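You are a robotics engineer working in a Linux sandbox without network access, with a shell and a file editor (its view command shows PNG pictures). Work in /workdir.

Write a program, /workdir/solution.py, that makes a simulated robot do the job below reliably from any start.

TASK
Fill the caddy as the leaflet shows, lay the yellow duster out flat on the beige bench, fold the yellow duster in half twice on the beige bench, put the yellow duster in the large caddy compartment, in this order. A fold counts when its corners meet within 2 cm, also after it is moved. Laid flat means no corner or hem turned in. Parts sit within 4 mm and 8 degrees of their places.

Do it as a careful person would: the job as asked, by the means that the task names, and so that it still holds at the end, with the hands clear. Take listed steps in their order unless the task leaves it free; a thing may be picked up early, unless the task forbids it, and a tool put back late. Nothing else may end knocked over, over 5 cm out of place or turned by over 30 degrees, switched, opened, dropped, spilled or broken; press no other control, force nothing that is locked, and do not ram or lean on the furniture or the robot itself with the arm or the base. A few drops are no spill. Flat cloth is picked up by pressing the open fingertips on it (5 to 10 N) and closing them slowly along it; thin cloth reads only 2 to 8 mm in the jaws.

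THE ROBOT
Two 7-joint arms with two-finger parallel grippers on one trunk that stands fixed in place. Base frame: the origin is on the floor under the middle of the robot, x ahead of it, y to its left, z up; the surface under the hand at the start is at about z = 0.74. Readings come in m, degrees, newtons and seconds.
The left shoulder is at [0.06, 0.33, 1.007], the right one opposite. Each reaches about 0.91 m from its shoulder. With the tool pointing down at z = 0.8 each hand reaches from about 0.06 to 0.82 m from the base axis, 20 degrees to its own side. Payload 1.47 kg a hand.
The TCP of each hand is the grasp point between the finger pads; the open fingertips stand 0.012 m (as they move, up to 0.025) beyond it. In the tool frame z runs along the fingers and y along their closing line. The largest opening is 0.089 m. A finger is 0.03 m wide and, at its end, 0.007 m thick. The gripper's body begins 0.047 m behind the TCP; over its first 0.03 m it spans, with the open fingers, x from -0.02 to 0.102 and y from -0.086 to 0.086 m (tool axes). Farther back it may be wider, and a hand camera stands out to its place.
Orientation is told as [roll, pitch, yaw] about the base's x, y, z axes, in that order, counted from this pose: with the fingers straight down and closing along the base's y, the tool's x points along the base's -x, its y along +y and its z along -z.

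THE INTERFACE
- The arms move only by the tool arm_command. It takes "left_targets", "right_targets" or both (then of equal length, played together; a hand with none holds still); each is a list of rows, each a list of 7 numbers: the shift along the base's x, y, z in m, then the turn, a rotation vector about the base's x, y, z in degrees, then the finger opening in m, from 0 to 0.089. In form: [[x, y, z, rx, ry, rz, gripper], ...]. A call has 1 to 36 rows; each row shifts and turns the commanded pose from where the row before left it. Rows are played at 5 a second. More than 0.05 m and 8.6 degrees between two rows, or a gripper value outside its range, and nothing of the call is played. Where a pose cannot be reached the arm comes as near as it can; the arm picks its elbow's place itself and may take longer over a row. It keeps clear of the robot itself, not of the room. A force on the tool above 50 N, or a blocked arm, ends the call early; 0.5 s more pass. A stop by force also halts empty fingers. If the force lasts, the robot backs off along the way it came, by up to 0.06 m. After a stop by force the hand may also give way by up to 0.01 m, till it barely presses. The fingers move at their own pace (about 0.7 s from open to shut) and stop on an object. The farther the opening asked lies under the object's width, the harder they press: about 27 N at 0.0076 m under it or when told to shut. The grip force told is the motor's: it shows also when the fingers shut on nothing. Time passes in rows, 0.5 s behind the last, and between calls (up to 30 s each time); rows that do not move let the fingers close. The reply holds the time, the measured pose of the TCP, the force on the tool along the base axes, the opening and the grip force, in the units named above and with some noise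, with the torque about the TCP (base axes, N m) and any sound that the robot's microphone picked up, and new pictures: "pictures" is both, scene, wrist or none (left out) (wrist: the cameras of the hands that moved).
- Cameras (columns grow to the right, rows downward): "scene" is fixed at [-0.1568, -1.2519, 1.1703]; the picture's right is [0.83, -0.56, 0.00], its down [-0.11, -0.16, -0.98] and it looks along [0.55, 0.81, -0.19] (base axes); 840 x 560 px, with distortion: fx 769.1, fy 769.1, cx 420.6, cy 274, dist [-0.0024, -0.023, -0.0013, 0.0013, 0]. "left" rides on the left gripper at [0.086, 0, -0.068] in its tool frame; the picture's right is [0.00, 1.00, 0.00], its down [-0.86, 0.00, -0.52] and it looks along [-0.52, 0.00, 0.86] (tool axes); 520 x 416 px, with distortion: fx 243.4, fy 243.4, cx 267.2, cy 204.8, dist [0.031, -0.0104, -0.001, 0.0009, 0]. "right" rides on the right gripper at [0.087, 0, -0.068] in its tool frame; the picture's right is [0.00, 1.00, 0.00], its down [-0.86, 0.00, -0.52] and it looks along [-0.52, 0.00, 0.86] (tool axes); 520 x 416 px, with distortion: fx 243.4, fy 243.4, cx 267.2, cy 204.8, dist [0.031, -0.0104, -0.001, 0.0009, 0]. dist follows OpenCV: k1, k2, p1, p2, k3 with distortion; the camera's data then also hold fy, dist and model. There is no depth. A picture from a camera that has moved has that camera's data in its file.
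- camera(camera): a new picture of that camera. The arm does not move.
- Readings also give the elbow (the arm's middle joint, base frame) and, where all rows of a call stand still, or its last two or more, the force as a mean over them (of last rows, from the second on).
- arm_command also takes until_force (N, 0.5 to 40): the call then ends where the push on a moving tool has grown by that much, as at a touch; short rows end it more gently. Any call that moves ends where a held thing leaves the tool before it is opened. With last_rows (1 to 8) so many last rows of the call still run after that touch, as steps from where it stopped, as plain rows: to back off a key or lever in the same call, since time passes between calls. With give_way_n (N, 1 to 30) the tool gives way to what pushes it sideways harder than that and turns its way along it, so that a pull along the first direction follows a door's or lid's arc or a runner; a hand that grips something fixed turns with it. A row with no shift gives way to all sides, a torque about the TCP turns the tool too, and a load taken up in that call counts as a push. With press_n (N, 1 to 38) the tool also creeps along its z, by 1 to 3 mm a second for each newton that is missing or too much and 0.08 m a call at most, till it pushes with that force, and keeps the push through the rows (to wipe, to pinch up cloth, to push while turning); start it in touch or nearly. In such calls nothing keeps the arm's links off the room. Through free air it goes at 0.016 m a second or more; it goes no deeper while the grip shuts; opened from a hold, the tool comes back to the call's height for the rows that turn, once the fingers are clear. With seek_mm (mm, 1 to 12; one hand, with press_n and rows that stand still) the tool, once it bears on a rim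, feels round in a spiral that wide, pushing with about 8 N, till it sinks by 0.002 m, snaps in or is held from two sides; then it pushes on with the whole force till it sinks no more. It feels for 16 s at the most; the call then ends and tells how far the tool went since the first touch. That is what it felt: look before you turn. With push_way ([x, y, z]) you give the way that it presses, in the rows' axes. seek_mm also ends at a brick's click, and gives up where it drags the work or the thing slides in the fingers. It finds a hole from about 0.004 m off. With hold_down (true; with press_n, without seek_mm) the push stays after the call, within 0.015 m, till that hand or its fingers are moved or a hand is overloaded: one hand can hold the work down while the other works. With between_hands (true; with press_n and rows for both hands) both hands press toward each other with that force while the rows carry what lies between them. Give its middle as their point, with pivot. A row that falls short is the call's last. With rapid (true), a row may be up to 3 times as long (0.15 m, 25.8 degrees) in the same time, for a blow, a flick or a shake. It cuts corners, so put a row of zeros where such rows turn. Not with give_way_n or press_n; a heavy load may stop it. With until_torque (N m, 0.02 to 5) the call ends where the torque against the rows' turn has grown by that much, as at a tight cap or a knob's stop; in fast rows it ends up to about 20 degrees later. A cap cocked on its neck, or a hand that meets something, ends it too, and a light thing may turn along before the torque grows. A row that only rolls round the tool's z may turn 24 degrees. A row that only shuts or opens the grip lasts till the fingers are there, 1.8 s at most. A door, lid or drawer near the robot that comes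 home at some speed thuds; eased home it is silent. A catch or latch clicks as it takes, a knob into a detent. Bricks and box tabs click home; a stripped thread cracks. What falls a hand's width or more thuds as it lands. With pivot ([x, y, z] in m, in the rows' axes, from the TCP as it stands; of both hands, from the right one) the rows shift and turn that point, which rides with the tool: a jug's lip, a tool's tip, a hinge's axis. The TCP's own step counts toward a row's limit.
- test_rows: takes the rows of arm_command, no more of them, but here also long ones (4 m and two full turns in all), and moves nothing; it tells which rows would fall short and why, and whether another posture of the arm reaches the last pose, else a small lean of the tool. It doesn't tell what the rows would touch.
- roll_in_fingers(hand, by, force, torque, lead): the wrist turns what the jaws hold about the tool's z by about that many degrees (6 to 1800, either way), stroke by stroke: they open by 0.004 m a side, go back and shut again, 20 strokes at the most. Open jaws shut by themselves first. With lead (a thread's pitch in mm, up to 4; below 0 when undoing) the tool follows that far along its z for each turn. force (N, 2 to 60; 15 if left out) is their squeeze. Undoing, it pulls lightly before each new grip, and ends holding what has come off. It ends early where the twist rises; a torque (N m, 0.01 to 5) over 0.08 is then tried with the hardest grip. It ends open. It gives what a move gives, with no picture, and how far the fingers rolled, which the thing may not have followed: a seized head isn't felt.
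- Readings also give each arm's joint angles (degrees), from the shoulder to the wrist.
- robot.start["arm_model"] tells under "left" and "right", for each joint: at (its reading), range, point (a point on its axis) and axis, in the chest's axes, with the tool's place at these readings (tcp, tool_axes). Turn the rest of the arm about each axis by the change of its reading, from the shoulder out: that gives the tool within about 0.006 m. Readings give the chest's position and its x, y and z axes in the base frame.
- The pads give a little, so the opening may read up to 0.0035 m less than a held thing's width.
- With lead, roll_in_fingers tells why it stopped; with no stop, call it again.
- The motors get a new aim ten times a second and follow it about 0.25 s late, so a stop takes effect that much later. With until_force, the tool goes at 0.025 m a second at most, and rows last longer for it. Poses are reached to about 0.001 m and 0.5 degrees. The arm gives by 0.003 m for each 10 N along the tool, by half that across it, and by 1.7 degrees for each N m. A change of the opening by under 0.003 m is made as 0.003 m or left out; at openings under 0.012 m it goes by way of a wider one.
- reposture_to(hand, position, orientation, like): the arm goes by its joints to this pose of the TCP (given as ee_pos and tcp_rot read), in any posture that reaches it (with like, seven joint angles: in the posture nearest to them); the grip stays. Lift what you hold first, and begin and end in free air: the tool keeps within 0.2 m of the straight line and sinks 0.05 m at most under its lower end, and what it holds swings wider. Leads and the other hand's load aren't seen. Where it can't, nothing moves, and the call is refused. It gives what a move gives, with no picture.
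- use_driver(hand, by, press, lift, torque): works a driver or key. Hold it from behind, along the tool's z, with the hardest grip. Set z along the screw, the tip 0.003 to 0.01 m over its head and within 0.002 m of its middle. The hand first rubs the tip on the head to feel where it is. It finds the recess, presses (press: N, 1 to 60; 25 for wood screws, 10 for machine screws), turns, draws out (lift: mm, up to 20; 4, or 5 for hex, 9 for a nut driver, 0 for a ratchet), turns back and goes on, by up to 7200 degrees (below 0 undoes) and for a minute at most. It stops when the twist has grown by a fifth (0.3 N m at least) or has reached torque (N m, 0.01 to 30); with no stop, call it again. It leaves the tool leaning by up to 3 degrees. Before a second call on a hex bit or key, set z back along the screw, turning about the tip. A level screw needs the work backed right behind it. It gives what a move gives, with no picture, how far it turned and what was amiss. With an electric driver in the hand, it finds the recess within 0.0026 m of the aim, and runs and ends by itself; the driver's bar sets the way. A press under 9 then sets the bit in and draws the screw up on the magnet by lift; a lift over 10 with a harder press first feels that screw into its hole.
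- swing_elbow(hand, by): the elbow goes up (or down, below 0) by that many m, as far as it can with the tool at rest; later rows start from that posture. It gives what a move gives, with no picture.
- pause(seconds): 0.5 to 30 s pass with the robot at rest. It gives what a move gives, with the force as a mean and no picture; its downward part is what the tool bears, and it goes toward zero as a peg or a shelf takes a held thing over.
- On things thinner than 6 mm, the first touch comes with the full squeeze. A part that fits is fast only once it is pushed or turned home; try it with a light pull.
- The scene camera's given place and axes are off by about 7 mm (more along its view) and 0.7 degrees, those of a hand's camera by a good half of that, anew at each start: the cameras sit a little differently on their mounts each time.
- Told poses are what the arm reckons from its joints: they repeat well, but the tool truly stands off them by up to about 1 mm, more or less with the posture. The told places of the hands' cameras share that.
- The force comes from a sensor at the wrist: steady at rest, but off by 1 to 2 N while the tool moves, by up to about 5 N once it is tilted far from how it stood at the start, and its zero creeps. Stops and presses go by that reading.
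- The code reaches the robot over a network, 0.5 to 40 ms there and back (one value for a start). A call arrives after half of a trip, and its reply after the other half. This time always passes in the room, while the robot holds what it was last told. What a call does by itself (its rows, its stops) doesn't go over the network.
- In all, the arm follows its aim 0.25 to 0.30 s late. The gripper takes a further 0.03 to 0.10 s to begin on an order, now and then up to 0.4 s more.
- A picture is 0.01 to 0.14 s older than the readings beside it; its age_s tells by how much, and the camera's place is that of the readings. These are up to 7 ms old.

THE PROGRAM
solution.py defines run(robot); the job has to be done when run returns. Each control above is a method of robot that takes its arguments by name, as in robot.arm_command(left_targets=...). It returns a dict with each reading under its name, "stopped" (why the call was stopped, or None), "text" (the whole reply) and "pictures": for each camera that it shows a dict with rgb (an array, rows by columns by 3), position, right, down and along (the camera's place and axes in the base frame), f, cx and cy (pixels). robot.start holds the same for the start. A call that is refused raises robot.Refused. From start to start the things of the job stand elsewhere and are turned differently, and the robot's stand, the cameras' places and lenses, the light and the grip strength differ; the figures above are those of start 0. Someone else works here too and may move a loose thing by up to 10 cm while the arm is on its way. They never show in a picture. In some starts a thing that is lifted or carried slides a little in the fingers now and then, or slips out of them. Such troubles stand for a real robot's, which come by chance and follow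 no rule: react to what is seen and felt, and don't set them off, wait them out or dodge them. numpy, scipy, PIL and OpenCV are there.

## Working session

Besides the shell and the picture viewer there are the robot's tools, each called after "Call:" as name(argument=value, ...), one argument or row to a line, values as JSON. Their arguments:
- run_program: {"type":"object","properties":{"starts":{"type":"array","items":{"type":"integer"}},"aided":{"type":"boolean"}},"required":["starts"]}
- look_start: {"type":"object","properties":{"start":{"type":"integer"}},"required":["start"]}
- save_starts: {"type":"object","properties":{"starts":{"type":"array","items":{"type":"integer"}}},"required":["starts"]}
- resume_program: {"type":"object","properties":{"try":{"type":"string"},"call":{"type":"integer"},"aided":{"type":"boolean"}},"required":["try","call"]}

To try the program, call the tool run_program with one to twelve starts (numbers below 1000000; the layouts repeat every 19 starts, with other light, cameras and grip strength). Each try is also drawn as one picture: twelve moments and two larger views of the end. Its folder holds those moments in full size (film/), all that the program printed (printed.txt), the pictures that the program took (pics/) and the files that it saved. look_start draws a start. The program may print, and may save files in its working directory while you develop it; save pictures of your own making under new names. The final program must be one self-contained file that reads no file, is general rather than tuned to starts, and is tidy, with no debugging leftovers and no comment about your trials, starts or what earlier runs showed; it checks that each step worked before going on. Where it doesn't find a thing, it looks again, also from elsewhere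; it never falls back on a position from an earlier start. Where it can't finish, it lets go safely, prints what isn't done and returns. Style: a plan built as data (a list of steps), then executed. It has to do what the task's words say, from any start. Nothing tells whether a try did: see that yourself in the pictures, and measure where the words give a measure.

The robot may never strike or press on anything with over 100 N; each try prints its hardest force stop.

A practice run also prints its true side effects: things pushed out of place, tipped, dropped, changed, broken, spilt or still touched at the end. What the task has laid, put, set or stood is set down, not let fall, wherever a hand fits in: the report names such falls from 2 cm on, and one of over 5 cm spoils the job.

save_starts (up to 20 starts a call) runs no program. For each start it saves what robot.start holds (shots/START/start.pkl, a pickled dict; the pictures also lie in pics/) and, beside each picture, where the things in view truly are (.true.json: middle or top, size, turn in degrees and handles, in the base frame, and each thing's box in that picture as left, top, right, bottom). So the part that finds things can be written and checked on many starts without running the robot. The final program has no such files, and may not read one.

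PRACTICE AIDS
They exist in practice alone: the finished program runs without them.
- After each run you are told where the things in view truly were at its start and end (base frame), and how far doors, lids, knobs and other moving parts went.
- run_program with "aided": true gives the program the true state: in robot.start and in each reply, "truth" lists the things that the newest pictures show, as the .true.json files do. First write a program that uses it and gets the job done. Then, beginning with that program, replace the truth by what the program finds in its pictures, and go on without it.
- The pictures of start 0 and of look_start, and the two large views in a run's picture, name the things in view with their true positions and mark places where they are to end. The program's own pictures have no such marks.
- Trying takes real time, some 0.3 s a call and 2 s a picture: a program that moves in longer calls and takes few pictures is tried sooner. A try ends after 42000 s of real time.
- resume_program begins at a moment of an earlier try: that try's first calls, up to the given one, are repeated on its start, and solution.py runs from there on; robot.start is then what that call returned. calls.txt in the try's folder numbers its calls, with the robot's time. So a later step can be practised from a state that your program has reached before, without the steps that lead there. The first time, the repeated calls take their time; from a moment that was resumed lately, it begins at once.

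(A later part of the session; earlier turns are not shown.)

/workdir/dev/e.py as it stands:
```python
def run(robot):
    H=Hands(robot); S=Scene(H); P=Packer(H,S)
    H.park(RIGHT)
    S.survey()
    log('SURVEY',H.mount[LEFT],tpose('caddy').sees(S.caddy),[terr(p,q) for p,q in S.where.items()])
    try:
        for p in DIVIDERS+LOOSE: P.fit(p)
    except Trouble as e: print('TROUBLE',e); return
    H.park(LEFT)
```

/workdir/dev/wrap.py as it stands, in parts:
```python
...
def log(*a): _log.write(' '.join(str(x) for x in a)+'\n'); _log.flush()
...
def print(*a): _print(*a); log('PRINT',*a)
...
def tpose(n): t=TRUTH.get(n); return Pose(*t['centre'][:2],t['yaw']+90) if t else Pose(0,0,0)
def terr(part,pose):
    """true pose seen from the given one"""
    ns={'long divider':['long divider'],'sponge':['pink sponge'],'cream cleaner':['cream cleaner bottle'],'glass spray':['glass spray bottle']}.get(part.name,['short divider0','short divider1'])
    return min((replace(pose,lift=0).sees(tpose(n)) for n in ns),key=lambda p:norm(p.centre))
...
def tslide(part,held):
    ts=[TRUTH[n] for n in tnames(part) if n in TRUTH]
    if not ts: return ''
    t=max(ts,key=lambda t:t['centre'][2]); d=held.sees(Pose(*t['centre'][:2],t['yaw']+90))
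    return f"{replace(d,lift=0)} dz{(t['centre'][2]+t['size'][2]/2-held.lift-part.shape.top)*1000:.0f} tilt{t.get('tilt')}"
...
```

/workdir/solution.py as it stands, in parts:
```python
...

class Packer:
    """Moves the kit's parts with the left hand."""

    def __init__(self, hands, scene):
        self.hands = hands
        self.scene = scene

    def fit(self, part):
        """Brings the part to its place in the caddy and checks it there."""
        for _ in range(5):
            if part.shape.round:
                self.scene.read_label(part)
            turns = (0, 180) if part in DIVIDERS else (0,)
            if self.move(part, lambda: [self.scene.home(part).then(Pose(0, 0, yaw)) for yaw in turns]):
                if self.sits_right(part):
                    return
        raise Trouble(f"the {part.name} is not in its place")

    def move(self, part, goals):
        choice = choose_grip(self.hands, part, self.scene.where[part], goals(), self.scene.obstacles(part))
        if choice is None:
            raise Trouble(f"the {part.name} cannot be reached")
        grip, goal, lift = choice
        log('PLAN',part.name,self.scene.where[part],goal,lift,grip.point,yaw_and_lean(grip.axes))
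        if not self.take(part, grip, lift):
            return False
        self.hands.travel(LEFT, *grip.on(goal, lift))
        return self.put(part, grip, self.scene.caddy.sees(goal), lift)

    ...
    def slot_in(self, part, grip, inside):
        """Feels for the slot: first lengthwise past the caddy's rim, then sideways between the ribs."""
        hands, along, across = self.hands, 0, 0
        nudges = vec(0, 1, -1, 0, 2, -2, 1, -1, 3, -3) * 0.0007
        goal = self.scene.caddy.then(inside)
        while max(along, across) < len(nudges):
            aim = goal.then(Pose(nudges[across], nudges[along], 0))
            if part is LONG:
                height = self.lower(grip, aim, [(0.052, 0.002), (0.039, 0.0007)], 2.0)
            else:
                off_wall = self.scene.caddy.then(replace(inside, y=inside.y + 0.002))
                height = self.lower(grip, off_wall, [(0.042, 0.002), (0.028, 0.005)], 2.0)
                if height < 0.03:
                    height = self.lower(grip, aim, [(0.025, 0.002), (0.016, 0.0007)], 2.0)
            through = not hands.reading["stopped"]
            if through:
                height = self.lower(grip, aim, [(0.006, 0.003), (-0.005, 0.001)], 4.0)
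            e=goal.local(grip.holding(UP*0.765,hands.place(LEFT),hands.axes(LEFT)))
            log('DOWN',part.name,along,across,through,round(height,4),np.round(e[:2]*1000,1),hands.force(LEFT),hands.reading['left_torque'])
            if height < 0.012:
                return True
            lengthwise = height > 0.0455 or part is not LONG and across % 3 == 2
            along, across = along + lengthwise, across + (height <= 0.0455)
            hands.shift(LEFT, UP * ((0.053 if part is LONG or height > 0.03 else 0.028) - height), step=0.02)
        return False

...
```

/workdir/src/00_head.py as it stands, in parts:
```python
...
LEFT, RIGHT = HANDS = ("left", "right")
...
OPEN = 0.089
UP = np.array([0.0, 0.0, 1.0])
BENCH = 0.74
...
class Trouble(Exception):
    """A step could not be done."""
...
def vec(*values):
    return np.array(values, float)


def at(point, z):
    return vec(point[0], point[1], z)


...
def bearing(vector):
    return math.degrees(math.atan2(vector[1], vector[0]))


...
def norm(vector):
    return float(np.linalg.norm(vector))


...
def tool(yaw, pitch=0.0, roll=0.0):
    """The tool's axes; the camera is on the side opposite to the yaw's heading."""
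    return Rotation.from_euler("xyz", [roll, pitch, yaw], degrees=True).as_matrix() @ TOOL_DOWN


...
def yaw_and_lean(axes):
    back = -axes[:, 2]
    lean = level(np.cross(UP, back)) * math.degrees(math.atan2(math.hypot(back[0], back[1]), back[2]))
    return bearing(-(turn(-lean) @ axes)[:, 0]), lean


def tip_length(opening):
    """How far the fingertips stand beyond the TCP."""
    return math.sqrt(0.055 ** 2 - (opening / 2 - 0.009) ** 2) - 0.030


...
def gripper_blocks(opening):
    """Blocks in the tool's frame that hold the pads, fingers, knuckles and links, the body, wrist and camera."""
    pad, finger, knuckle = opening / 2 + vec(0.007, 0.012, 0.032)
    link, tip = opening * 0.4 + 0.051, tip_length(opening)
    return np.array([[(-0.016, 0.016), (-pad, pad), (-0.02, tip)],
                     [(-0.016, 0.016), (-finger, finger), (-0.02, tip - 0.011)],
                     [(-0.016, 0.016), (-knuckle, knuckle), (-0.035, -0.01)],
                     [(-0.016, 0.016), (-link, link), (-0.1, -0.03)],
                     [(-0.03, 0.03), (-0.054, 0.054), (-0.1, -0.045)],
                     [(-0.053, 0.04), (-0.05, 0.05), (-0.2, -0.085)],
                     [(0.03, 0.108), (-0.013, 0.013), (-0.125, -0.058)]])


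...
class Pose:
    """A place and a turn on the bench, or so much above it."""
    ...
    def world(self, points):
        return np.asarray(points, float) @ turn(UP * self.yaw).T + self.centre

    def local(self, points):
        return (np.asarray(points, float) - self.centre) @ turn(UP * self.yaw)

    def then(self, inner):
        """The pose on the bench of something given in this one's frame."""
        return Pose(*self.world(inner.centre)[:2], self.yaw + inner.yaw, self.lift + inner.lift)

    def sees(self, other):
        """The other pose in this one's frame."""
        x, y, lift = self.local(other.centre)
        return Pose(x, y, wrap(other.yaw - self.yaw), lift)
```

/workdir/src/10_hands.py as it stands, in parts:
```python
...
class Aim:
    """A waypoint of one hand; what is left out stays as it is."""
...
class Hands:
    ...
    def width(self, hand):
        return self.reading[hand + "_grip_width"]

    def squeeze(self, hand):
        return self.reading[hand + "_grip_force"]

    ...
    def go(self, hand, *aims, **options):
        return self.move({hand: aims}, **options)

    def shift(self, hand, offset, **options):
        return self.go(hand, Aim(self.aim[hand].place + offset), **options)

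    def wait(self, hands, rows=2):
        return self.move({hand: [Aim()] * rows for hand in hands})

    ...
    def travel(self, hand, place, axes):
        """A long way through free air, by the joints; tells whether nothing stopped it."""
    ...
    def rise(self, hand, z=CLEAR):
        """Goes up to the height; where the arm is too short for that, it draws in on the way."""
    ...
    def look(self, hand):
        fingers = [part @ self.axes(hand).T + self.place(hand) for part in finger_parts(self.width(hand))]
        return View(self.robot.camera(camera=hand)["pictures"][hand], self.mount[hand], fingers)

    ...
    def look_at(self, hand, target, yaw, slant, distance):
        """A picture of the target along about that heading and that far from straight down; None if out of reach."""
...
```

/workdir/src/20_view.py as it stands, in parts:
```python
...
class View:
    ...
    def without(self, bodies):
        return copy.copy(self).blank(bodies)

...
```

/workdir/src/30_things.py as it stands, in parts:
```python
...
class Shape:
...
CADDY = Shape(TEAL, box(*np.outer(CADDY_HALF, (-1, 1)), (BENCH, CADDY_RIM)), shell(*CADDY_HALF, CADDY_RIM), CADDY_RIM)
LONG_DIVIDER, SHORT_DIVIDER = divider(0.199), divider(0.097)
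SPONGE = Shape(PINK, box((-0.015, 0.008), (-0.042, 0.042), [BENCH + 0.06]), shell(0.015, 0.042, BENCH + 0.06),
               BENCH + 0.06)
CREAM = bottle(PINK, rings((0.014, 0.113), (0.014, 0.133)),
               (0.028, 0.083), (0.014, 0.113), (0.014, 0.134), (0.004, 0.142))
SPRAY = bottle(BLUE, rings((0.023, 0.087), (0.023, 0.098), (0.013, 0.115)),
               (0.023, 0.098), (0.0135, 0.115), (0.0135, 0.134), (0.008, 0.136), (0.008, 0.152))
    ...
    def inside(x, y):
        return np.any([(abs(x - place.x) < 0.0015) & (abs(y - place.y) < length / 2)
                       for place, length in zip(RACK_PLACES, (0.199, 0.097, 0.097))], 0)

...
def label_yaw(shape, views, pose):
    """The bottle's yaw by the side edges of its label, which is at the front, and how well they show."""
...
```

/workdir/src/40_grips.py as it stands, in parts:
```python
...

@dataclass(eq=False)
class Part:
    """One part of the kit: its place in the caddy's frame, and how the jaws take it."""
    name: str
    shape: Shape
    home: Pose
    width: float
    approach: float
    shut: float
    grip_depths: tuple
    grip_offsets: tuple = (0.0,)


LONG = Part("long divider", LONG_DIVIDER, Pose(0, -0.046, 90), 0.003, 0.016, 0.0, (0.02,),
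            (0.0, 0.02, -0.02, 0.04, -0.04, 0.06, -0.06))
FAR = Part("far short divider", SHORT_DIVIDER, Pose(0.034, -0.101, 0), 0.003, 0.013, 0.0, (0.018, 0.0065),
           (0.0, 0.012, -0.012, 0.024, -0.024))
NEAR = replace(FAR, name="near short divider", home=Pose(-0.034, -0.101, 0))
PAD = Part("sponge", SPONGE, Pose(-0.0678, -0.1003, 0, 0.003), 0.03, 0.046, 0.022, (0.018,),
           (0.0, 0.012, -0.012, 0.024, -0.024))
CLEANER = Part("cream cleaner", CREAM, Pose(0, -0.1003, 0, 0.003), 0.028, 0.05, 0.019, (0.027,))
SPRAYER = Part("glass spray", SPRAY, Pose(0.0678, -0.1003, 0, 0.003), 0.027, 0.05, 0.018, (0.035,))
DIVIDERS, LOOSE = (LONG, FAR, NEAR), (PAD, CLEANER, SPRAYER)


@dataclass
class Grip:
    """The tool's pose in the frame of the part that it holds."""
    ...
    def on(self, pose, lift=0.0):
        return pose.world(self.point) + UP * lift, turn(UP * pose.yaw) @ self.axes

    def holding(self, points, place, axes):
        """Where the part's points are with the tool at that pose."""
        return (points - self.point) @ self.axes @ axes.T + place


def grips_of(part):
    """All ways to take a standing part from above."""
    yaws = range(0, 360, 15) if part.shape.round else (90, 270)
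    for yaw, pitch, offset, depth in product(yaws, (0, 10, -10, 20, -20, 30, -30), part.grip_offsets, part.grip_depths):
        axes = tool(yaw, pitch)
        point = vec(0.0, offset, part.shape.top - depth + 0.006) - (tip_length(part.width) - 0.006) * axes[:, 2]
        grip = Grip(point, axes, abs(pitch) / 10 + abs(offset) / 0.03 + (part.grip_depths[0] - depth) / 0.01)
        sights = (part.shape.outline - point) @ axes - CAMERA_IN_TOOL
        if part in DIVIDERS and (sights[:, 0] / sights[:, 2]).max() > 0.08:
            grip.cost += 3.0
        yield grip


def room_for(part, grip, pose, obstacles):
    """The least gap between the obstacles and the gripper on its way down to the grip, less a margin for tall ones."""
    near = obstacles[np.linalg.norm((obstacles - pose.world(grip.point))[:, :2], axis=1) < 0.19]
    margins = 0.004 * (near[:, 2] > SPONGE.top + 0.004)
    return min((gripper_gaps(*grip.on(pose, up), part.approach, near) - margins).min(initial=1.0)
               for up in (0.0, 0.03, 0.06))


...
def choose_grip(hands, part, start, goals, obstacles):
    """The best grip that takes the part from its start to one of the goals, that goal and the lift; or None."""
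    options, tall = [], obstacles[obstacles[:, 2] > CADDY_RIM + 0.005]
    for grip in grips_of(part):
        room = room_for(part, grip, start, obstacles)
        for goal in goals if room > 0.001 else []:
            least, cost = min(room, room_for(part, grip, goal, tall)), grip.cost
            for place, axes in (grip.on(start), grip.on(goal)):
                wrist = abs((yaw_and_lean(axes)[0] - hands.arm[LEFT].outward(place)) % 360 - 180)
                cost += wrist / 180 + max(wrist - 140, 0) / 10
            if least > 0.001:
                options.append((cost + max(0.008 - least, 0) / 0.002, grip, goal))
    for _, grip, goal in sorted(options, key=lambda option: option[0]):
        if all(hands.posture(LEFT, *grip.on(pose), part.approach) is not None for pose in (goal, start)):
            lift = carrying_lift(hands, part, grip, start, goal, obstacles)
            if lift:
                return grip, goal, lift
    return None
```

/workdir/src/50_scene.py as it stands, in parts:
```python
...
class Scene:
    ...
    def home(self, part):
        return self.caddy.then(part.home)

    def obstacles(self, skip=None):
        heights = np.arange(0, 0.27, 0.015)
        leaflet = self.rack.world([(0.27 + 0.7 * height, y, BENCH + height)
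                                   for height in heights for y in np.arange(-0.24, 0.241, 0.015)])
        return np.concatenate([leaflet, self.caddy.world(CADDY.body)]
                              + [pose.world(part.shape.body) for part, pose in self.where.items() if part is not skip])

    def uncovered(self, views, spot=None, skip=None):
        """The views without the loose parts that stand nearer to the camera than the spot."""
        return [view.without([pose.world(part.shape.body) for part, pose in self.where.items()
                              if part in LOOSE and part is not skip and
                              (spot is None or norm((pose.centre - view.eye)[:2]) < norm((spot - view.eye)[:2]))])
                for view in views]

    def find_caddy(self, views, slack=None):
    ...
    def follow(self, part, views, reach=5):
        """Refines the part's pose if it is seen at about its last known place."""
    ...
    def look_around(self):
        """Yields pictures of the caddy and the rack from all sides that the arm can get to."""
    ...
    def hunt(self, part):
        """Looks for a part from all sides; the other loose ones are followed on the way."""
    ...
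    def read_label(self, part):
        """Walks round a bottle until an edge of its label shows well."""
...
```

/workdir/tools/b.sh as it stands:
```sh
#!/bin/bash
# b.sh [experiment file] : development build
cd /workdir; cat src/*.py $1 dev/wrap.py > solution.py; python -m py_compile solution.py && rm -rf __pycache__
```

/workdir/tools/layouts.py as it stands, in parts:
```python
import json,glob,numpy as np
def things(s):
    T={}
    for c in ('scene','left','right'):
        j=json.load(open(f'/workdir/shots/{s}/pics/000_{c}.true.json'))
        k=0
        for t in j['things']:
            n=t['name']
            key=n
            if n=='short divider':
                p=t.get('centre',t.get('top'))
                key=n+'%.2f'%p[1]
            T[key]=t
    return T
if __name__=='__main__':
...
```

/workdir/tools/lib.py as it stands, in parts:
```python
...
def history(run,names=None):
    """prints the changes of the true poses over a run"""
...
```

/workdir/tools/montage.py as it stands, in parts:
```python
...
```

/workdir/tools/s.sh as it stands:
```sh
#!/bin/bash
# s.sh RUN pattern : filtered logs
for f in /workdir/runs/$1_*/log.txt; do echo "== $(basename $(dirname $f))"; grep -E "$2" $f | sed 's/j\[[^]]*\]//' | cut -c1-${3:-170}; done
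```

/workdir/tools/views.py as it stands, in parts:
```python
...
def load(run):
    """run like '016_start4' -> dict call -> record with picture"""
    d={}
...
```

```bash
cd /workdir; tools/s.sh 022 '^(HOVER|DOWN|SITS|LIFTED|label|FOLLOW.*False)' 135 | awk '!/^DOWN near/ || ++n%3==1' | head -150
```

```text
== 022_start13
LIFTED 0.003 24.8
HOVER caddy True (-0.9,0.3,0.06) held (0.0,-0.4,0.03) 1.0 TRUE (0.2,-0.5,0.10) dz-0 tilt0
HOVER caddy True (-0.4,-0.2,-0.05) held (0.1,0.2,-0.02) 1.0 TRUE (0.3,-0.0,-0.13) dz-0 tilt0
DOWN long divider 0 0 False 0.0426 [ 0.6 -0.5] [ 0.1 -0.1  0. ] [0.02, 0.01, 0.0]
DOWN long divider 0 1 True 0.0011 [0.4 0.1] [0.3 0.  0. ] [0.0, 0.04, 0.0]
SITS long divider True True (0.3,-0.2,-179.92) true (-0.0,-0.0,-180.00)
LIFTED 0.003 24.5
HOVER caddy True (0.1,0.1,-0.03) held (-1.7,-0.0,-1.82) 0.82 TRUE (-0.5,-0.2,0.20) dz-0 tilt0
HOVER caddy True (0.2,-0.3,-0.02) held (1.1,-0.4,1.17) 1.0 TRUE (1.4,-0.0,2.22) dz0 tilt0
DOWN far short divider 0 0 True 0.0008 [0.3 0.1] [1.  0.2 0.8] [-0.03, 0.08, -0.08]
SITS far short divider True True (0.1,0.1,0.53) true (0.0,0.0,1.00)
LIFTED 0.003 24.8
HOVER caddy True (-0.2,-0.1,0.06) held (-2.0,0.0,-2.32) 0.82 TRUE (0.6,0.1,-0.50) dz-0 tilt0
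HOVER caddy True (0.2,-0.4,-0.02) held (-0.0,-0.1,0.09) 0.91 TRUE (1.7,-0.4,1.92) dz-0 tilt0
DOWN near short divider 0 0 False 0.0209 [0.4 0.1] [ 0.7 -0.1  0.6] [-0.01, 0.1, 0.01]
DOWN near short divider 1 3 False 0.0208 [0.2 0.7] [ 0.4 -0.2  0.6] [0.03, 0.06, 0.0]
DOWN near short divider 2 6 False 0.0211 [ 0.9 -0.4] [ 0.7 -0.1  0.7] [0.0, 0.09, 0.01]
DOWN near short divider 3 9 False 0.0209 [-2.  0.] [0.5 0.  0.4] [-0.01, 0.11, 0.0]
== 022_start16
LIFTED 0.0027 24.7
HOVER caddy True (0.4,-0.3,0.07) held (-0.9,0.1,0.04) 0.74 TRUE (0.4,-0.7,-0.20) dz0 tilt0
HOVER caddy True (-0.4,-0.5,0.01) held (0.6,-0.3,0.03) 0.81 TRUE (1.4,-1.5,-0.24) dz0 tilt0
DOWN long divider 0 0 True 0.0007 [0.3 0.5] [ 0.  -0.1  0.9] [-0.01, -0.07, -0.02]
SITS long divider True True (-0.1,-0.2,179.95) true (0.0,0.0,-180.00)
LIFTED 0.0027 25.1
HOVER caddy True (-0.1,-0.1,0.01) held (-1.5,0.1,-2.51) 0.45 TRUE (-0.4,-0.6,0.60) dz-0 tilt0
HOVER caddy True (0.4,-0.3,-0.08) held (0.1,-0.0,0.09) 0.36 TRUE (-0.8,-1.1,0.60) dz1 tilt0
DOWN far short divider 0 0 True 0.0008 [0.1 0.3] [-0.1  0.  -0.1] [-0.02, -0.02, 0.0]
SITS far short divider True True (-0.1,-0.4,-0.06) true (0.0,-0.0,0.00)
LIFTED 0.0027 24.8
HOVER caddy True (-0.0,-0.6,0.01) held (1.9,0.1,2.19) 0.73 TRUE (-0.9,-0.8,-0.20) dz-5 tilt0
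HOVER caddy True (-0.1,-0.2,0.04) held (-0.0,0.0,0.20) 0.64 TRUE (-2.7,-0.2,-1.99) dz-5 tilt0
DOWN near short divider 0 2 False 0.0256 [-0.6  0.3] [ 0.2  0.1 -0.1] [-0.02, 0.03, 0.0]
DOWN near short divider 1 5 False 0.0257 [-1.3  0.4] [0.3 0.4 0. ] [-0.07, 0.04, -0.01]
DOWN near short divider 2 8 False 0.0251 [ 2.8 -0.9] [ 0.2 -0.1 -0.2] [0.03, -0.03, 0.02]
== 022_start2
LIFTED 0.0027 25.0
HOVER caddy True (-0.6,0.0,0.05) held (-0.7,0.0,0.37) 0.76 TRUE (0.3,0.1,0.00) dz-0 tilt0
HOVER caddy True (-0.3,0.1,0.03) held (-0.1,0.1,0.09) 0.97 TRUE (1.1,-0.6,-0.37) dz0 tilt0
DOWN long divider 0 0 True 0.0009 [-0.1 -0.4] [-0.5  0.1  0.7] [-0.01, -0.11, 0.01]
SITS long divider True True (0.5,-0.1,-0.36) true (-0.0,-0.0,0.00)
LIFTED 0.0027 24.8
HOVER caddy True (0.3,0.2,-0.00) held (0.8,0.0,-0.12) 0.73 TRUE (0.4,0.3,0.20) dz-8 tilt0
HOVER caddy True (-0.3,0.1,0.04) held (-0.2,0.0,0.47) 0.91 TRUE (-1.2,-0.2,-0.18) dz-8 tilt0
DOWN far short divider 0 0 True 0.0093 [0.  0.4] [-0.2  0.   0.2] [0.0, -0.02, 0.0]
SITS far short divider True True (0.0,0.2,-0.34) true (-1.0,0.0,-1.00)
LIFTED 0.0027 24.6
HOVER caddy True (-0.1,-0.2,-0.03) held (0.3,-0.2,0.10) 0.55 TRUE (0.5,-0.4,0.20) dz-0 tilt0
HOVER caddy True (0.1,0.3,-0.06) held (1.9,0.3,2.37) 0.6 TRUE (-0.1,0.8,0.10) dz-0 tilt0
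DOWN near short divider 0 1 False 0.0206 [ 0.5 -0. ] [0.1 0.  0.4] [-0.01, -0.01, 0.0]
DOWN near short divider 1 4 False 0.0206 [1.5 1. ] [0.1 0.1 0.8] [-0.06, -0.01, 0.0]
DOWN near short divider 2 7 False 0.0205 [-0.5 -0.7] [ 0.4 -0.2  0.9] [-0.02, 0.02, -0.01]
== 022_start5
LIFTED 0.0028 25.4
HOVER caddy True (-0.1,-0.1,0.02) held (0.9,-0.0,0.05) 1.0 TRUE (-0.5,0.5,-0.30) dz0 tilt0
HOVER caddy True (-0.3,0.1,-0.01) held (-0.3,0.6,0.09) 1.0 TRUE (-1.4,0.0,0.25) dz1 tilt0
DOWN long divider 0 0 True 0.0007 [0.3 0.6] [0.4 0.  0.7] [0.0, -0.08, 0.0]
SITS long divider True True (0.0,-0.1,179.82) true (0.0,0.0,-180.00)
LIFTED 0.0028 24.6
HOVER caddy True (-0.2,-0.4,-0.06) held (0.4,0.3,0.18) 0.91 TRUE (0.4,1.4,-0.40) dz-0 tilt0
HOVER caddy True (0.4,-0.2,0.14) held (0.0,0.0,0.00) 0.0 TRUE (-0.5,0.6,-0.58) dz-0 tilt0
DOWN far short divider 0 0 True 0.001 [0.2 0. ] [-0.1 -0.1  0.1] [0.01, -0.02, 0.0]
SITS far short divider True True (-0.1,-0.3,-0.04) true (1.0,0.0,0.00)
LIFTED 0.0028 25.0
HOVER caddy True (-0.0,-0.4,-0.01) held (0.0,-0.4,-0.02) 0.91 TRUE (-0.6,0.8,-0.40) dz0 tilt0
HOVER caddy True (0.5,0.0,-0.01) held (-0.0,-0.1,-0.50) 0.73 TRUE (0.3,0.8,-0.38) dz0 tilt0
DOWN near short divider 0 0 True 0.0004 [-0.  -0.3] [-0.1  0.   0.1] [0.01, -0.04, 0.0]
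SITS near short divider True True (-0.3,0.1,0.54) true (-0.8,0.6,0.00)
LIFTED 0.0227 2.6
HOVER caddy True (-0.0,-0.1,0.00) held (0.0,0.0,0.00) 0.0 TRUE (-0.3,1.3,-0.40) dz-1 tilt0
DOWN sponge 0.0011
SITS sponge True True (0.4,0.7,0.09) true (-0.9,1.5,-1.00)
LIFTED 0.0269 27.5
HOVER caddy True (1.5,-0.3,0.12) held (0.0,0.0,0.00) 0.0 TRUE (1.4,1.9,0.60) dz0 tilt0
DOWN cream cleaner 0.0008
label 0.5106957586106688
SITS cream cleaner True True (0.5,0.3,2.50) true (0.3,0.3,0.00)
LIFTED 0.0255 27.4
HOVER caddy True (0.2,-0.0,0.09) held (0.5,0.8,-0.00) 0.68 TRUE (-0.9,-0.3,3.30) dz1 tilt0
DOWN glass spray 0.0006
label 1.0210495505930803
SITS glass spray True True (1.8,0.8,4.48) true (0.4,-0.9,2.00)
== 022_start7
LIFTED 0.0029 25.4
HOVER caddy True (-0.1,-0.2,-0.00) held (0.2,-0.0,0.06) 1.0 TRUE (-0.0,-0.7,0.00) dz1 tilt0
HOVER caddy True (-0.2,0.2,-0.03) held (-0.2,-0.3,-0.01) 1.0 TRUE (-0.4,-1.1,-0.06) dz0 tilt0
DOWN long divider 0 0 True 0.0003 [-0.1  0.5] [-0.3 -0.3  0.5] [0.05, -0.08, 0.01]
SITS long divider True True (0.3,-0.5,179.97) true (-0.0,-0.2,-180.00)
LIFTED 0.0029 24.6
HOVER caddy True (0.2,-0.6,0.13) held (-0.7,0.4,0.28) 1.0 TRUE (-1.1,0.9,0.10) dz0 tilt0
HOVER caddy True (-0.2,-0.0,0.03) held (0.1,0.2,0.03) 1.0 TRUE (-0.1,0.7,-0.18) dz1 tilt0
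DOWN far short divider 0 0 True 0.0008 [ 0.2 -0.1] [-0.1 -0.2  0.5] [0.05, -0.01, 0.01]
SITS far short divider True True (0.6,0.3,-0.11) true (1.2,0.4,0.00)
== 022_start8
LIFTED 0.0029 25.6
HOVER caddy True (-0.0,0.3,0.16) held (-1.3,-0.8,-0.22) 1.0 TRUE (-0.5,0.9,-0.10) dz1 tilt0
HOVER caddy True (-0.4,0.6,0.09) held (0.3,0.0,0.15) 1.0 TRUE (1.2,1.8,0.12) dz0 tilt0
DOWN long divider 0 0 False 0.0426 [0.1 0.4] [-0.3 -0.3  0.7] [0.04, -0.06, -0.01]
DOWN long divider 0 1 False 0.0429 [0.8 0.4] [ 0.1 -0.1  0.8] [0.01, -0.09, 0.0]
DOWN long divider 0 2 False 0.0537 [-0.  -0.1] [ 0.1 -0.2  0.1] [0.04, -0.03, -0.01]
DOWN long divider 1 2 True 0.0113 [-1.5  1.1] [-0.1  0.1  0.3] [0.0, -0.02, 0.01]
SITS long divider True True (1.3,0.3,179.82) true (0.0,0.0,-180.00)
LIFTED 0.0029 24.6
HOVER caddy True (0.5,2.5,-0.12) held (-0.9,-1.2,0.18) 1.0 TRUE (-0.7,0.5,-0.10) dz1 tilt0
HOVER caddy True (0.2,0.1,-0.01) held (0.2,0.3,-0.09) 1.0 TRUE (0.5,2.4,-0.78) dz0 tilt0
DOWN far short divider 0 0 False 0.0203 [-0.1 -0.2] [0.1 0.2 1. ] [-0.04, -0.02, 0.01]
DOWN far short divider 0 1 False 0.0205 [ 0.4 -0. ] [ 0.  -0.1  0.7] [-0.01, -0.02, 0.01]
DOWN far short divider 0 2 True 0.0004 [-1.1  0.3] [0.  0.  0.7] [-0.03, 0.02, -0.01]
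SITS far short divider True True (0.8,0.4,179.69) true (0.0,-1.0,179.00)
LIFTED 0.0 22.8
FOLLOW near short divider False (575.3,473.6,0.20) (6.7,2.4,-0.20)
```

```bash
cd /workdir; grep -A16 -m1 'PLAN near' runs/022_start7/log.txt | sed 's/j\[[^]]*\]//' | cut -c1-170 | tail -7; grep -A22 -m1 'PLAN near' runs/022_start8/log.txt | sed 's/j\[[^]]*\]//' | cut -c1-260 | sed -n '11,17p'; python -c "
exec(open('tools/lib.py').read())
history('022_start8',['short divider0','short divider1'])
print(list(load('022_start8'))[-10:], list(load('022_start7'))[-10:])"; python tools/views.py 3 1.0 022_start7:"*range(136,145)" 022_start8:"*range(100,116)"
```

```text
  #109 133s/123 take<fit l:[0.5294 0.4263 0.8274] [ -0.1  0. -89.7] F[-0.2 -0.3 0. ] T[ 0.06 -0.03 0. ] w0.0122 
  #110 134s/125 take<fit l:[0.53  0.4265 0.807 ] [ -0.1  0. -89.7] F[-0.5 -0.4 1. ] T[ 0.06 -0.05 0.01] w0.0122  stopped in row 1 (left hand): the force on the tool chang
  #111 136s/126 rise<take<fit l:[0.5291 0.427 0.9497] [ -0.1  0. -89.7] F[-0.1 -0.6 -0.3] T[ 0.09 -0.02 0.01] w0.0122 
PLAN near short divider (529.5,426.7,0.17) (618.7,311.5,-178.73) 0.18 [0.    0.    0.805] (-90.00000000000001, array([ 0., -0.,  0.]))
  #112 137s/127 travel<take<fit l:[0.5295 0.4269 0.9853] [ -0.1  0. -89.7] F[-0.2 -0.4 0.1] T[ 0.06 -0.03 0. ] w0.0122 
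  #113 138s/128 wait<take<fit l:[0.5295 0.4269 0.985 ] [ -0.1  0. -89.7] F[-0.2 -0.3 0. ] T[ 0.05 -0.03 0. ] w0.0122 
  #114 camera left take<fit
  #98 140s/135 take<fit l:[0.5778 0.4742 0.816 ] [ 0.  -0.1 -90.5] F[-0.2 -0.1 0.1] T[ 0.03 -0.04 0. ] w0.0128 
  #99 142s/136 take<fit l:[0.5777 0.4732 0.793 ] [ 0.  -0.1 -90.5] F[-0.2 0.  0.2] T[ 0.02 -0.03 -0.01] w0.0128 
  #100 143s/137 grip<take<fit l:[0.5794 0.4734 0.7939] [ 0.3 -0.1 -90.3] F[2.8 0.2 0.2] T[ 0.02 -0.13 0.13] w0.0032 
  #101 145s/139 take<fit l:[0.5776 0.4738 0.8429] [ -0.1 -0.1 -90.5] F[-0.2 0.2 -0.5] T[-0.03 -0.02 0. ] w0.0029 
  #102 146s/140 take<fit l:[0.5774 0.4735 0.9729] [ 0.  -0.1 -90.6] F[-0.2 -0.1 0.1] T[ 0.03 -0.02 -0.01] w0.0  heard: thud stopped in row 4 (left hand): the held thing left the tool; the commanded pose is now the measured one
LIFTED 0.0 22.8
PLAN near short divider (578.1,473.6,-0.31) (683.9,307.5,179.81) 0.18 [0.     0.     0.7935] (-90.00000000000001, array([ 0., -0.,  0.]))
4 look_from<survey short divider0 [0.579, 0.476, 0.765] -90.0 1
4 look_from<survey short divider1 [0.579, 0.344, 0.765] -90.0 1
72 sight_held<put<fit short divider1 [0.753, 0.306, 0.886] 90.0 0
75 sight_held<put<fit short divider1 [0.752, 0.307, 0.835] 89.0 0
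86 sits_right<fit short divider1 [0.754, 0.307, 0.766] 89.0 0
105 take<fit short divider0 [0.582, 0.476, 0.765] -90.0 10
[93, 96, 105, 108, 113, 116, 119, 122, 125, 128] [104, 107, 114, 117, 124, 127, 134, 137, 144, 147]
```

View /workdir/viz/m.png

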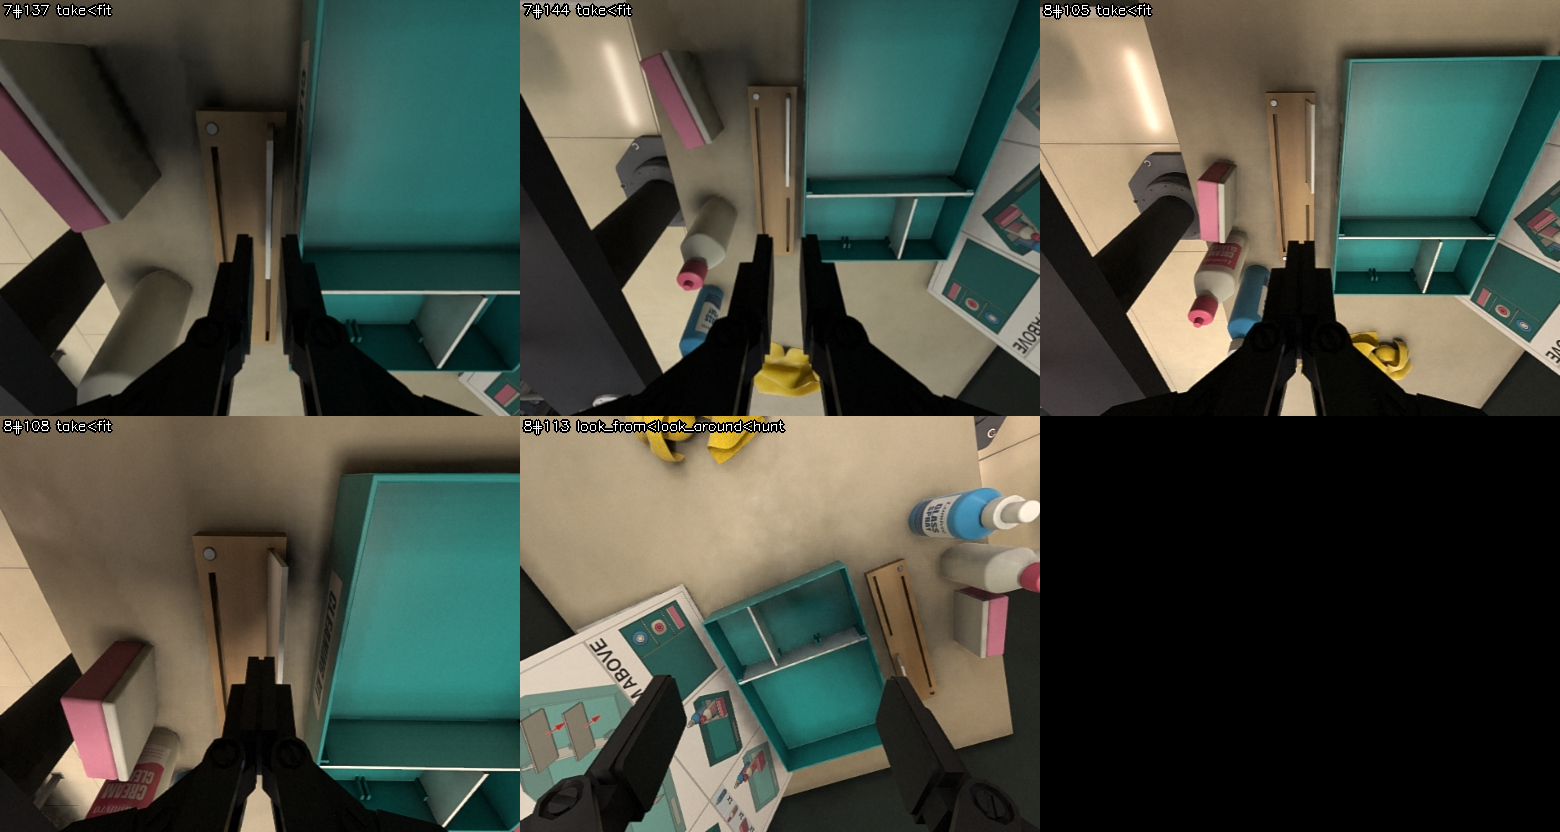

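```bash
cd /workdir; python - <<'EOF'
p='src/00_head.py'; s=open(p).read()
s=s.replace('tip - 0.011','tip - 0.009')
open(p,'w').write(s)
p='src/40_grips.py'; s=open(p).read()
a=s.index('@dataclass(eq=False)\nclass Part'); b=s.index('@dataclass\nclass Grip')
s=s[:a]+'''@dataclass(eq=False)
class Part:
    """One part of the kit: its place in the caddy's frame, the jaws' openings, and grips as (offset, depth)."""
    name: str
    shape: Shape
    home: Pose
    width: float
    approach: float
    shut: float
    grips: tuple


LONG = Part("long divider", LONG_DIVIDER, Pose(0, -0.046, 90), 0.003, 0.014, 0.0,
            ((0.0, 0.026), (0.012, 0.026), (0.025, 0.02), (0.04, 0.02), (0.06, 0.026)))
FAR = Part("far short divider", SHORT_DIVIDER, Pose(0.034, -0.101, 0), 0.003, 0.014, 0.0,
           ((0.0, 0.026), (0.012, 0.026), (0.024, 0.026)))
NEAR = replace(FAR, name="near short divider", home=Pose(-0.034, -0.101, 0))
PAD = Part("sponge", SPONGE, Pose(-0.0678, -0.1003, 0, 0.003), 0.03, 0.046, 0.021,
           ((0.0, 0.024), (0.012, 0.024), (0.024, 0.024)))
CLEANER = Part("cream cleaner", CREAM, Pose(0, -0.1003, 0, 0.003), 0.028, 0.05, 0.0, ((0.0, 0.028),))
SPRAYER = Part("glass spray", SPRAY, Pose(0.0678, -0.1003, 0, 0.003), 0.027, 0.05, 0.0, ((0.0, 0.035),))
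DIVIDERS, LOOSE = (LONG, FAR, NEAR), (PAD, CLEANER, SPRAYER)


'''+s[b:]
a=s.index('    for yaw, pitch, offset, depth in'); b=s.index('def room_for')
s=s[:a]+'''    for yaw, pitch, (offset, depth) in product(yaws, (0, 10, -10, 20, -20, 30, -30), part.grips):
        axes = tool(yaw, pitch)
        for y in {offset, -offset}:
            point = vec(0.0, y, part.shape.top - depth + 0.006) - (tip_length(part.width) - 0.006) * axes[:, 2]
            yield Grip(point, axes, abs(pitch) / 10 + offset / 0.02)


'''+s[b:]
s=s.replace('''        room = room_for(part, grip, start, obstacles)
''','''        room = room_for(part, grip, start, tall if part in DIVIDERS else obstacles)
''')
open(p,'w').write(s)
EOF
cat > src/60_caddy.py <<'EOF'


# ---------------------------------------------------------------- filling the caddy

class Packer:
    """Moves the kit's parts with the left hand."""

    def __init__(self, hands, scene):
        self.hands = hands
        self.scene = scene

    def fit(self, part):
        """Brings the part to its place in the caddy and checks it there."""
        for _ in range(5):
            if part.shape.round:
                self.scene.read_label(part)
            turns = (0, 180) if part in DIVIDERS else (0,)
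            if self.move(part, [self.scene.home(part).then(Pose(0, 0, yaw)) for yaw in turns]):
                if self.sits_right(part):
                    return
        raise Trouble(f"the {part.name} is not in its place")

    def move(self, part, goals):
        choice = choose_grip(self.hands, part, self.scene.where[part], goals, self.scene.obstacles(part))
        if choice is None:
            raise Trouble(f"the {part.name} cannot be reached")
        grip, goal, lift = choice
        log('PLAN',part.name,self.scene.where[part],goal,lift,grip.point,yaw_and_lean(grip.axes))
        if not self.take(part, grip, lift):
            return False
        self.hands.travel(LEFT, *grip.on(goal, lift))
        self.check_hold(part)
        return self.put(part, grip, self.scene.caddy.sees(goal), lift)

    def take(self, part, grip, lift):
        hands, scene = self.hands, self.scene
        planned = scene.where[part]
        hands.rise(LEFT)
        hands.travel(LEFT, *grip.on(planned, lift if part in DIVIDERS else 0.11))
        for up in (None, 0.05):
            if up:
                hands.go(LEFT, Aim(*grip.on(scene.where[part], up)))
            hands.wait([LEFT], 1)
            ok = scene.follow(part, [hands.look(LEFT)])
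            log('FOLLOW',part.name,ok,scene.where[part],terr(part,scene.where[part]))
            if not ok or norm(scene.where[part].centre - planned.centre) > 0.006:
                scene.hunt(part)
                return False
        pose = scene.where[part]
        hands.grip([LEFT], part.approach, 4)
        if part in DIVIDERS and room_for(part, grip, pose, scene.caddy.world(CADDY.body)) < 0.003:
            self.lower(grip, pose, [(0.023, 0.002)], 3.0)
            for opening in (0.024, 0.034, part.approach):
                hands.grip([LEFT], opening)
        if self.lower(grip, pose, [(0.0, 0.004)], 3.0) > 0.004:
            hands.rise(LEFT)
            return False
        hands.grip([LEFT], part.shut, 4)
        hands.shift(LEFT, UP * 0.03, step=0.01)
        hands.go(LEFT, Aim(*grip.on(pose, lift)))
        self.check_hold(part)
        return True

    def check_hold(self, part):
        if not (0.0015 < self.hands.width(LEFT) < part.width + 0.003 and self.hands.squeeze(LEFT) > 1.2):
            log('LOST',part.name,self.hands.place(LEFT),self.hands.width(LEFT),self.hands.squeeze(LEFT))
            self.hands.rise(LEFT); self.hands.grip([LEFT],OPEN); list(self.scene.look_around())
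            raise Trouble('lost '+part.name)

    def sight_caddy(self, part, grip):
        """Looks for the caddy past the part in the hand."""
        hands, scene = self.hands, self.scene
        hands.wait([LEFT], 1)
        view, axes = hands.look(LEFT), hands.axes(LEFT)
        top = grip.holding(UP * part.shape.top, hands.place(LEFT), axes)
        held = Pose(top[0], top[1], bearing((axes @ grip.axes.T)[:, 0]), top[2] - part.shape.top)
        before = scene.caddy
        ok = scene.find_caddy([view.without([grip.holding(part.shape.body, hands.place(LEFT), axes)])])
        log('HOVER',part.name,ok,before.sees(scene.caddy),'TRUE',tslide(part,held))

    def lower(self, grip, pose, stages, force):
        """Lowers the tool through the stages (height, step a row) until it touches; tells its height over the pose."""
        place, axes = grip.on(pose)
        heights = [self.hands.aim[LEFT].place[2] - place[2]]
        self.hands.go(LEFT, Aim(place + UP * heights[0], axes))
        for height, step in stages:
            heights += list(np.linspace(heights[-1], height, max(math.ceil((heights[-1] - height) / step), 0) + 1)[1:])
        self.hands.go(LEFT, *[Aim(place + UP * height) for height in heights], until_force=force)
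        return self.hands.place(LEFT)[2] - place[2]

    def slot_in(self, part, grip, inside):
        """Feels for the slot: first lengthwise past the caddy's rim, then sideways between the ribs."""
        hands, goal = self.hands, self.scene.caddy.then(inside)
        ribs = 0.043 if part is LONG else 0.021
        if part is not LONG:
            off_wall = self.scene.caddy.then(replace(inside, y=inside.y + 0.002))
            self.lower(grip, off_wall, [(0.04, 0.003), (0.034, 0.005)], 2.0)
        for across, along, yaw in SLOT_SEARCH:
            aim = goal.then(Pose(across / 1000, along / 1000, yaw))
            height = self.lower(grip, aim, [(ribs + 0.007, 0.002), (ribs - 0.004, 0.0008)], 2.0)
            through = not hands.reading["stopped"]
            if through:
                height = self.lower(grip, aim, [(0.01, 0.003), (-0.005, 0.0015)], 4.0)
            e=goal.local(grip.holding(UP*0.765,hands.place(LEFT),hands.axes(LEFT)))
            log('DOWN',part.name,across,along,yaw,through,round(height,4),np.round(e[:2]*1000,1),hands.reading['left_torque'])
            self.check_hold(part)
            if height < ribs - 0.004:
                return True
            hands.shift(LEFT, UP * (0.007 if part is LONG else 0.004))
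        return False

    def put(self, part, grip, inside, lift):
        hands, scene = self.hands, self.scene
        scene.where.pop(part, None)
        hands.go(LEFT, Aim(*grip.on(scene.caddy.then(inside), min(lift, 0.1))))
        self.sight_caddy(part, grip)
        goal = scene.caddy.then(inside)
        hands.go(LEFT, Aim(*grip.on(goal, 0.068)))
        self.check_hold(part)
        if part in LOOSE:
            log('DOWN',part.name,round(self.lower(grip, goal, [(0.016, 0.005), (-0.005, 0.0015)], 2.0),4))
        elif not self.slot_in(part, grip, inside):
            hands.look(LEFT)
            raise Trouble('blocked')
        self.check_hold(part)
        hands.grip([LEFT], part.width + (0.005 if part is PAD else 0.01))
        hands.shift(LEFT, UP * 0.04, step=0.02)
        hands.go(LEFT, Aim(*grip.on(goal, lift), OPEN))
        scene.where[part] = goal
        return True

    def sits_right(self, part):
        hands, scene = self.hands, self.scene
        views = [hands.look(LEFT), hands.look_at(LEFT, at(scene.where[part].centre, BENCH + 0.06), 60, 35, 0.32)]
        a = scene.find_caddy(views)
        b = scene.follow(part, views, 8)
        pose = scene.where[part]
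        if part.shape.round:
            pose.yaw, strength = label_yaw(part.shape, scene.uncovered(views, pose.centre, part), pose)
            log('label',strength)
        miss = scene.home(part).sees(pose)
        log('SITS',part.name,a,b,miss,'true',terr(part,tpose('caddy').then(part.home)))
        return True
EOF
python - <<'EOF'
p='/workdir/src/60_caddy.py'; s=open(p).read()
s=s.replace('class Packer:','''SLOT_SEARCH = [(0, 0, 0), (0.8, 0, 0), (-0.8, 0, 0), (0, 0.7, 0), (0, -0.7, 0), (1.6, 0, 0), (-1.6, 0, 0),
               *product((0.6, -0.6), (0.8, -0.8), (0.3, -0.3)), *product((0, 1.3, -1.3), (1.5, -1.5), (0,))]


class Packer:''')
open(p,'w').write(s)
EOF
tools/b.sh dev/e.py
```

```text
(no output)
```

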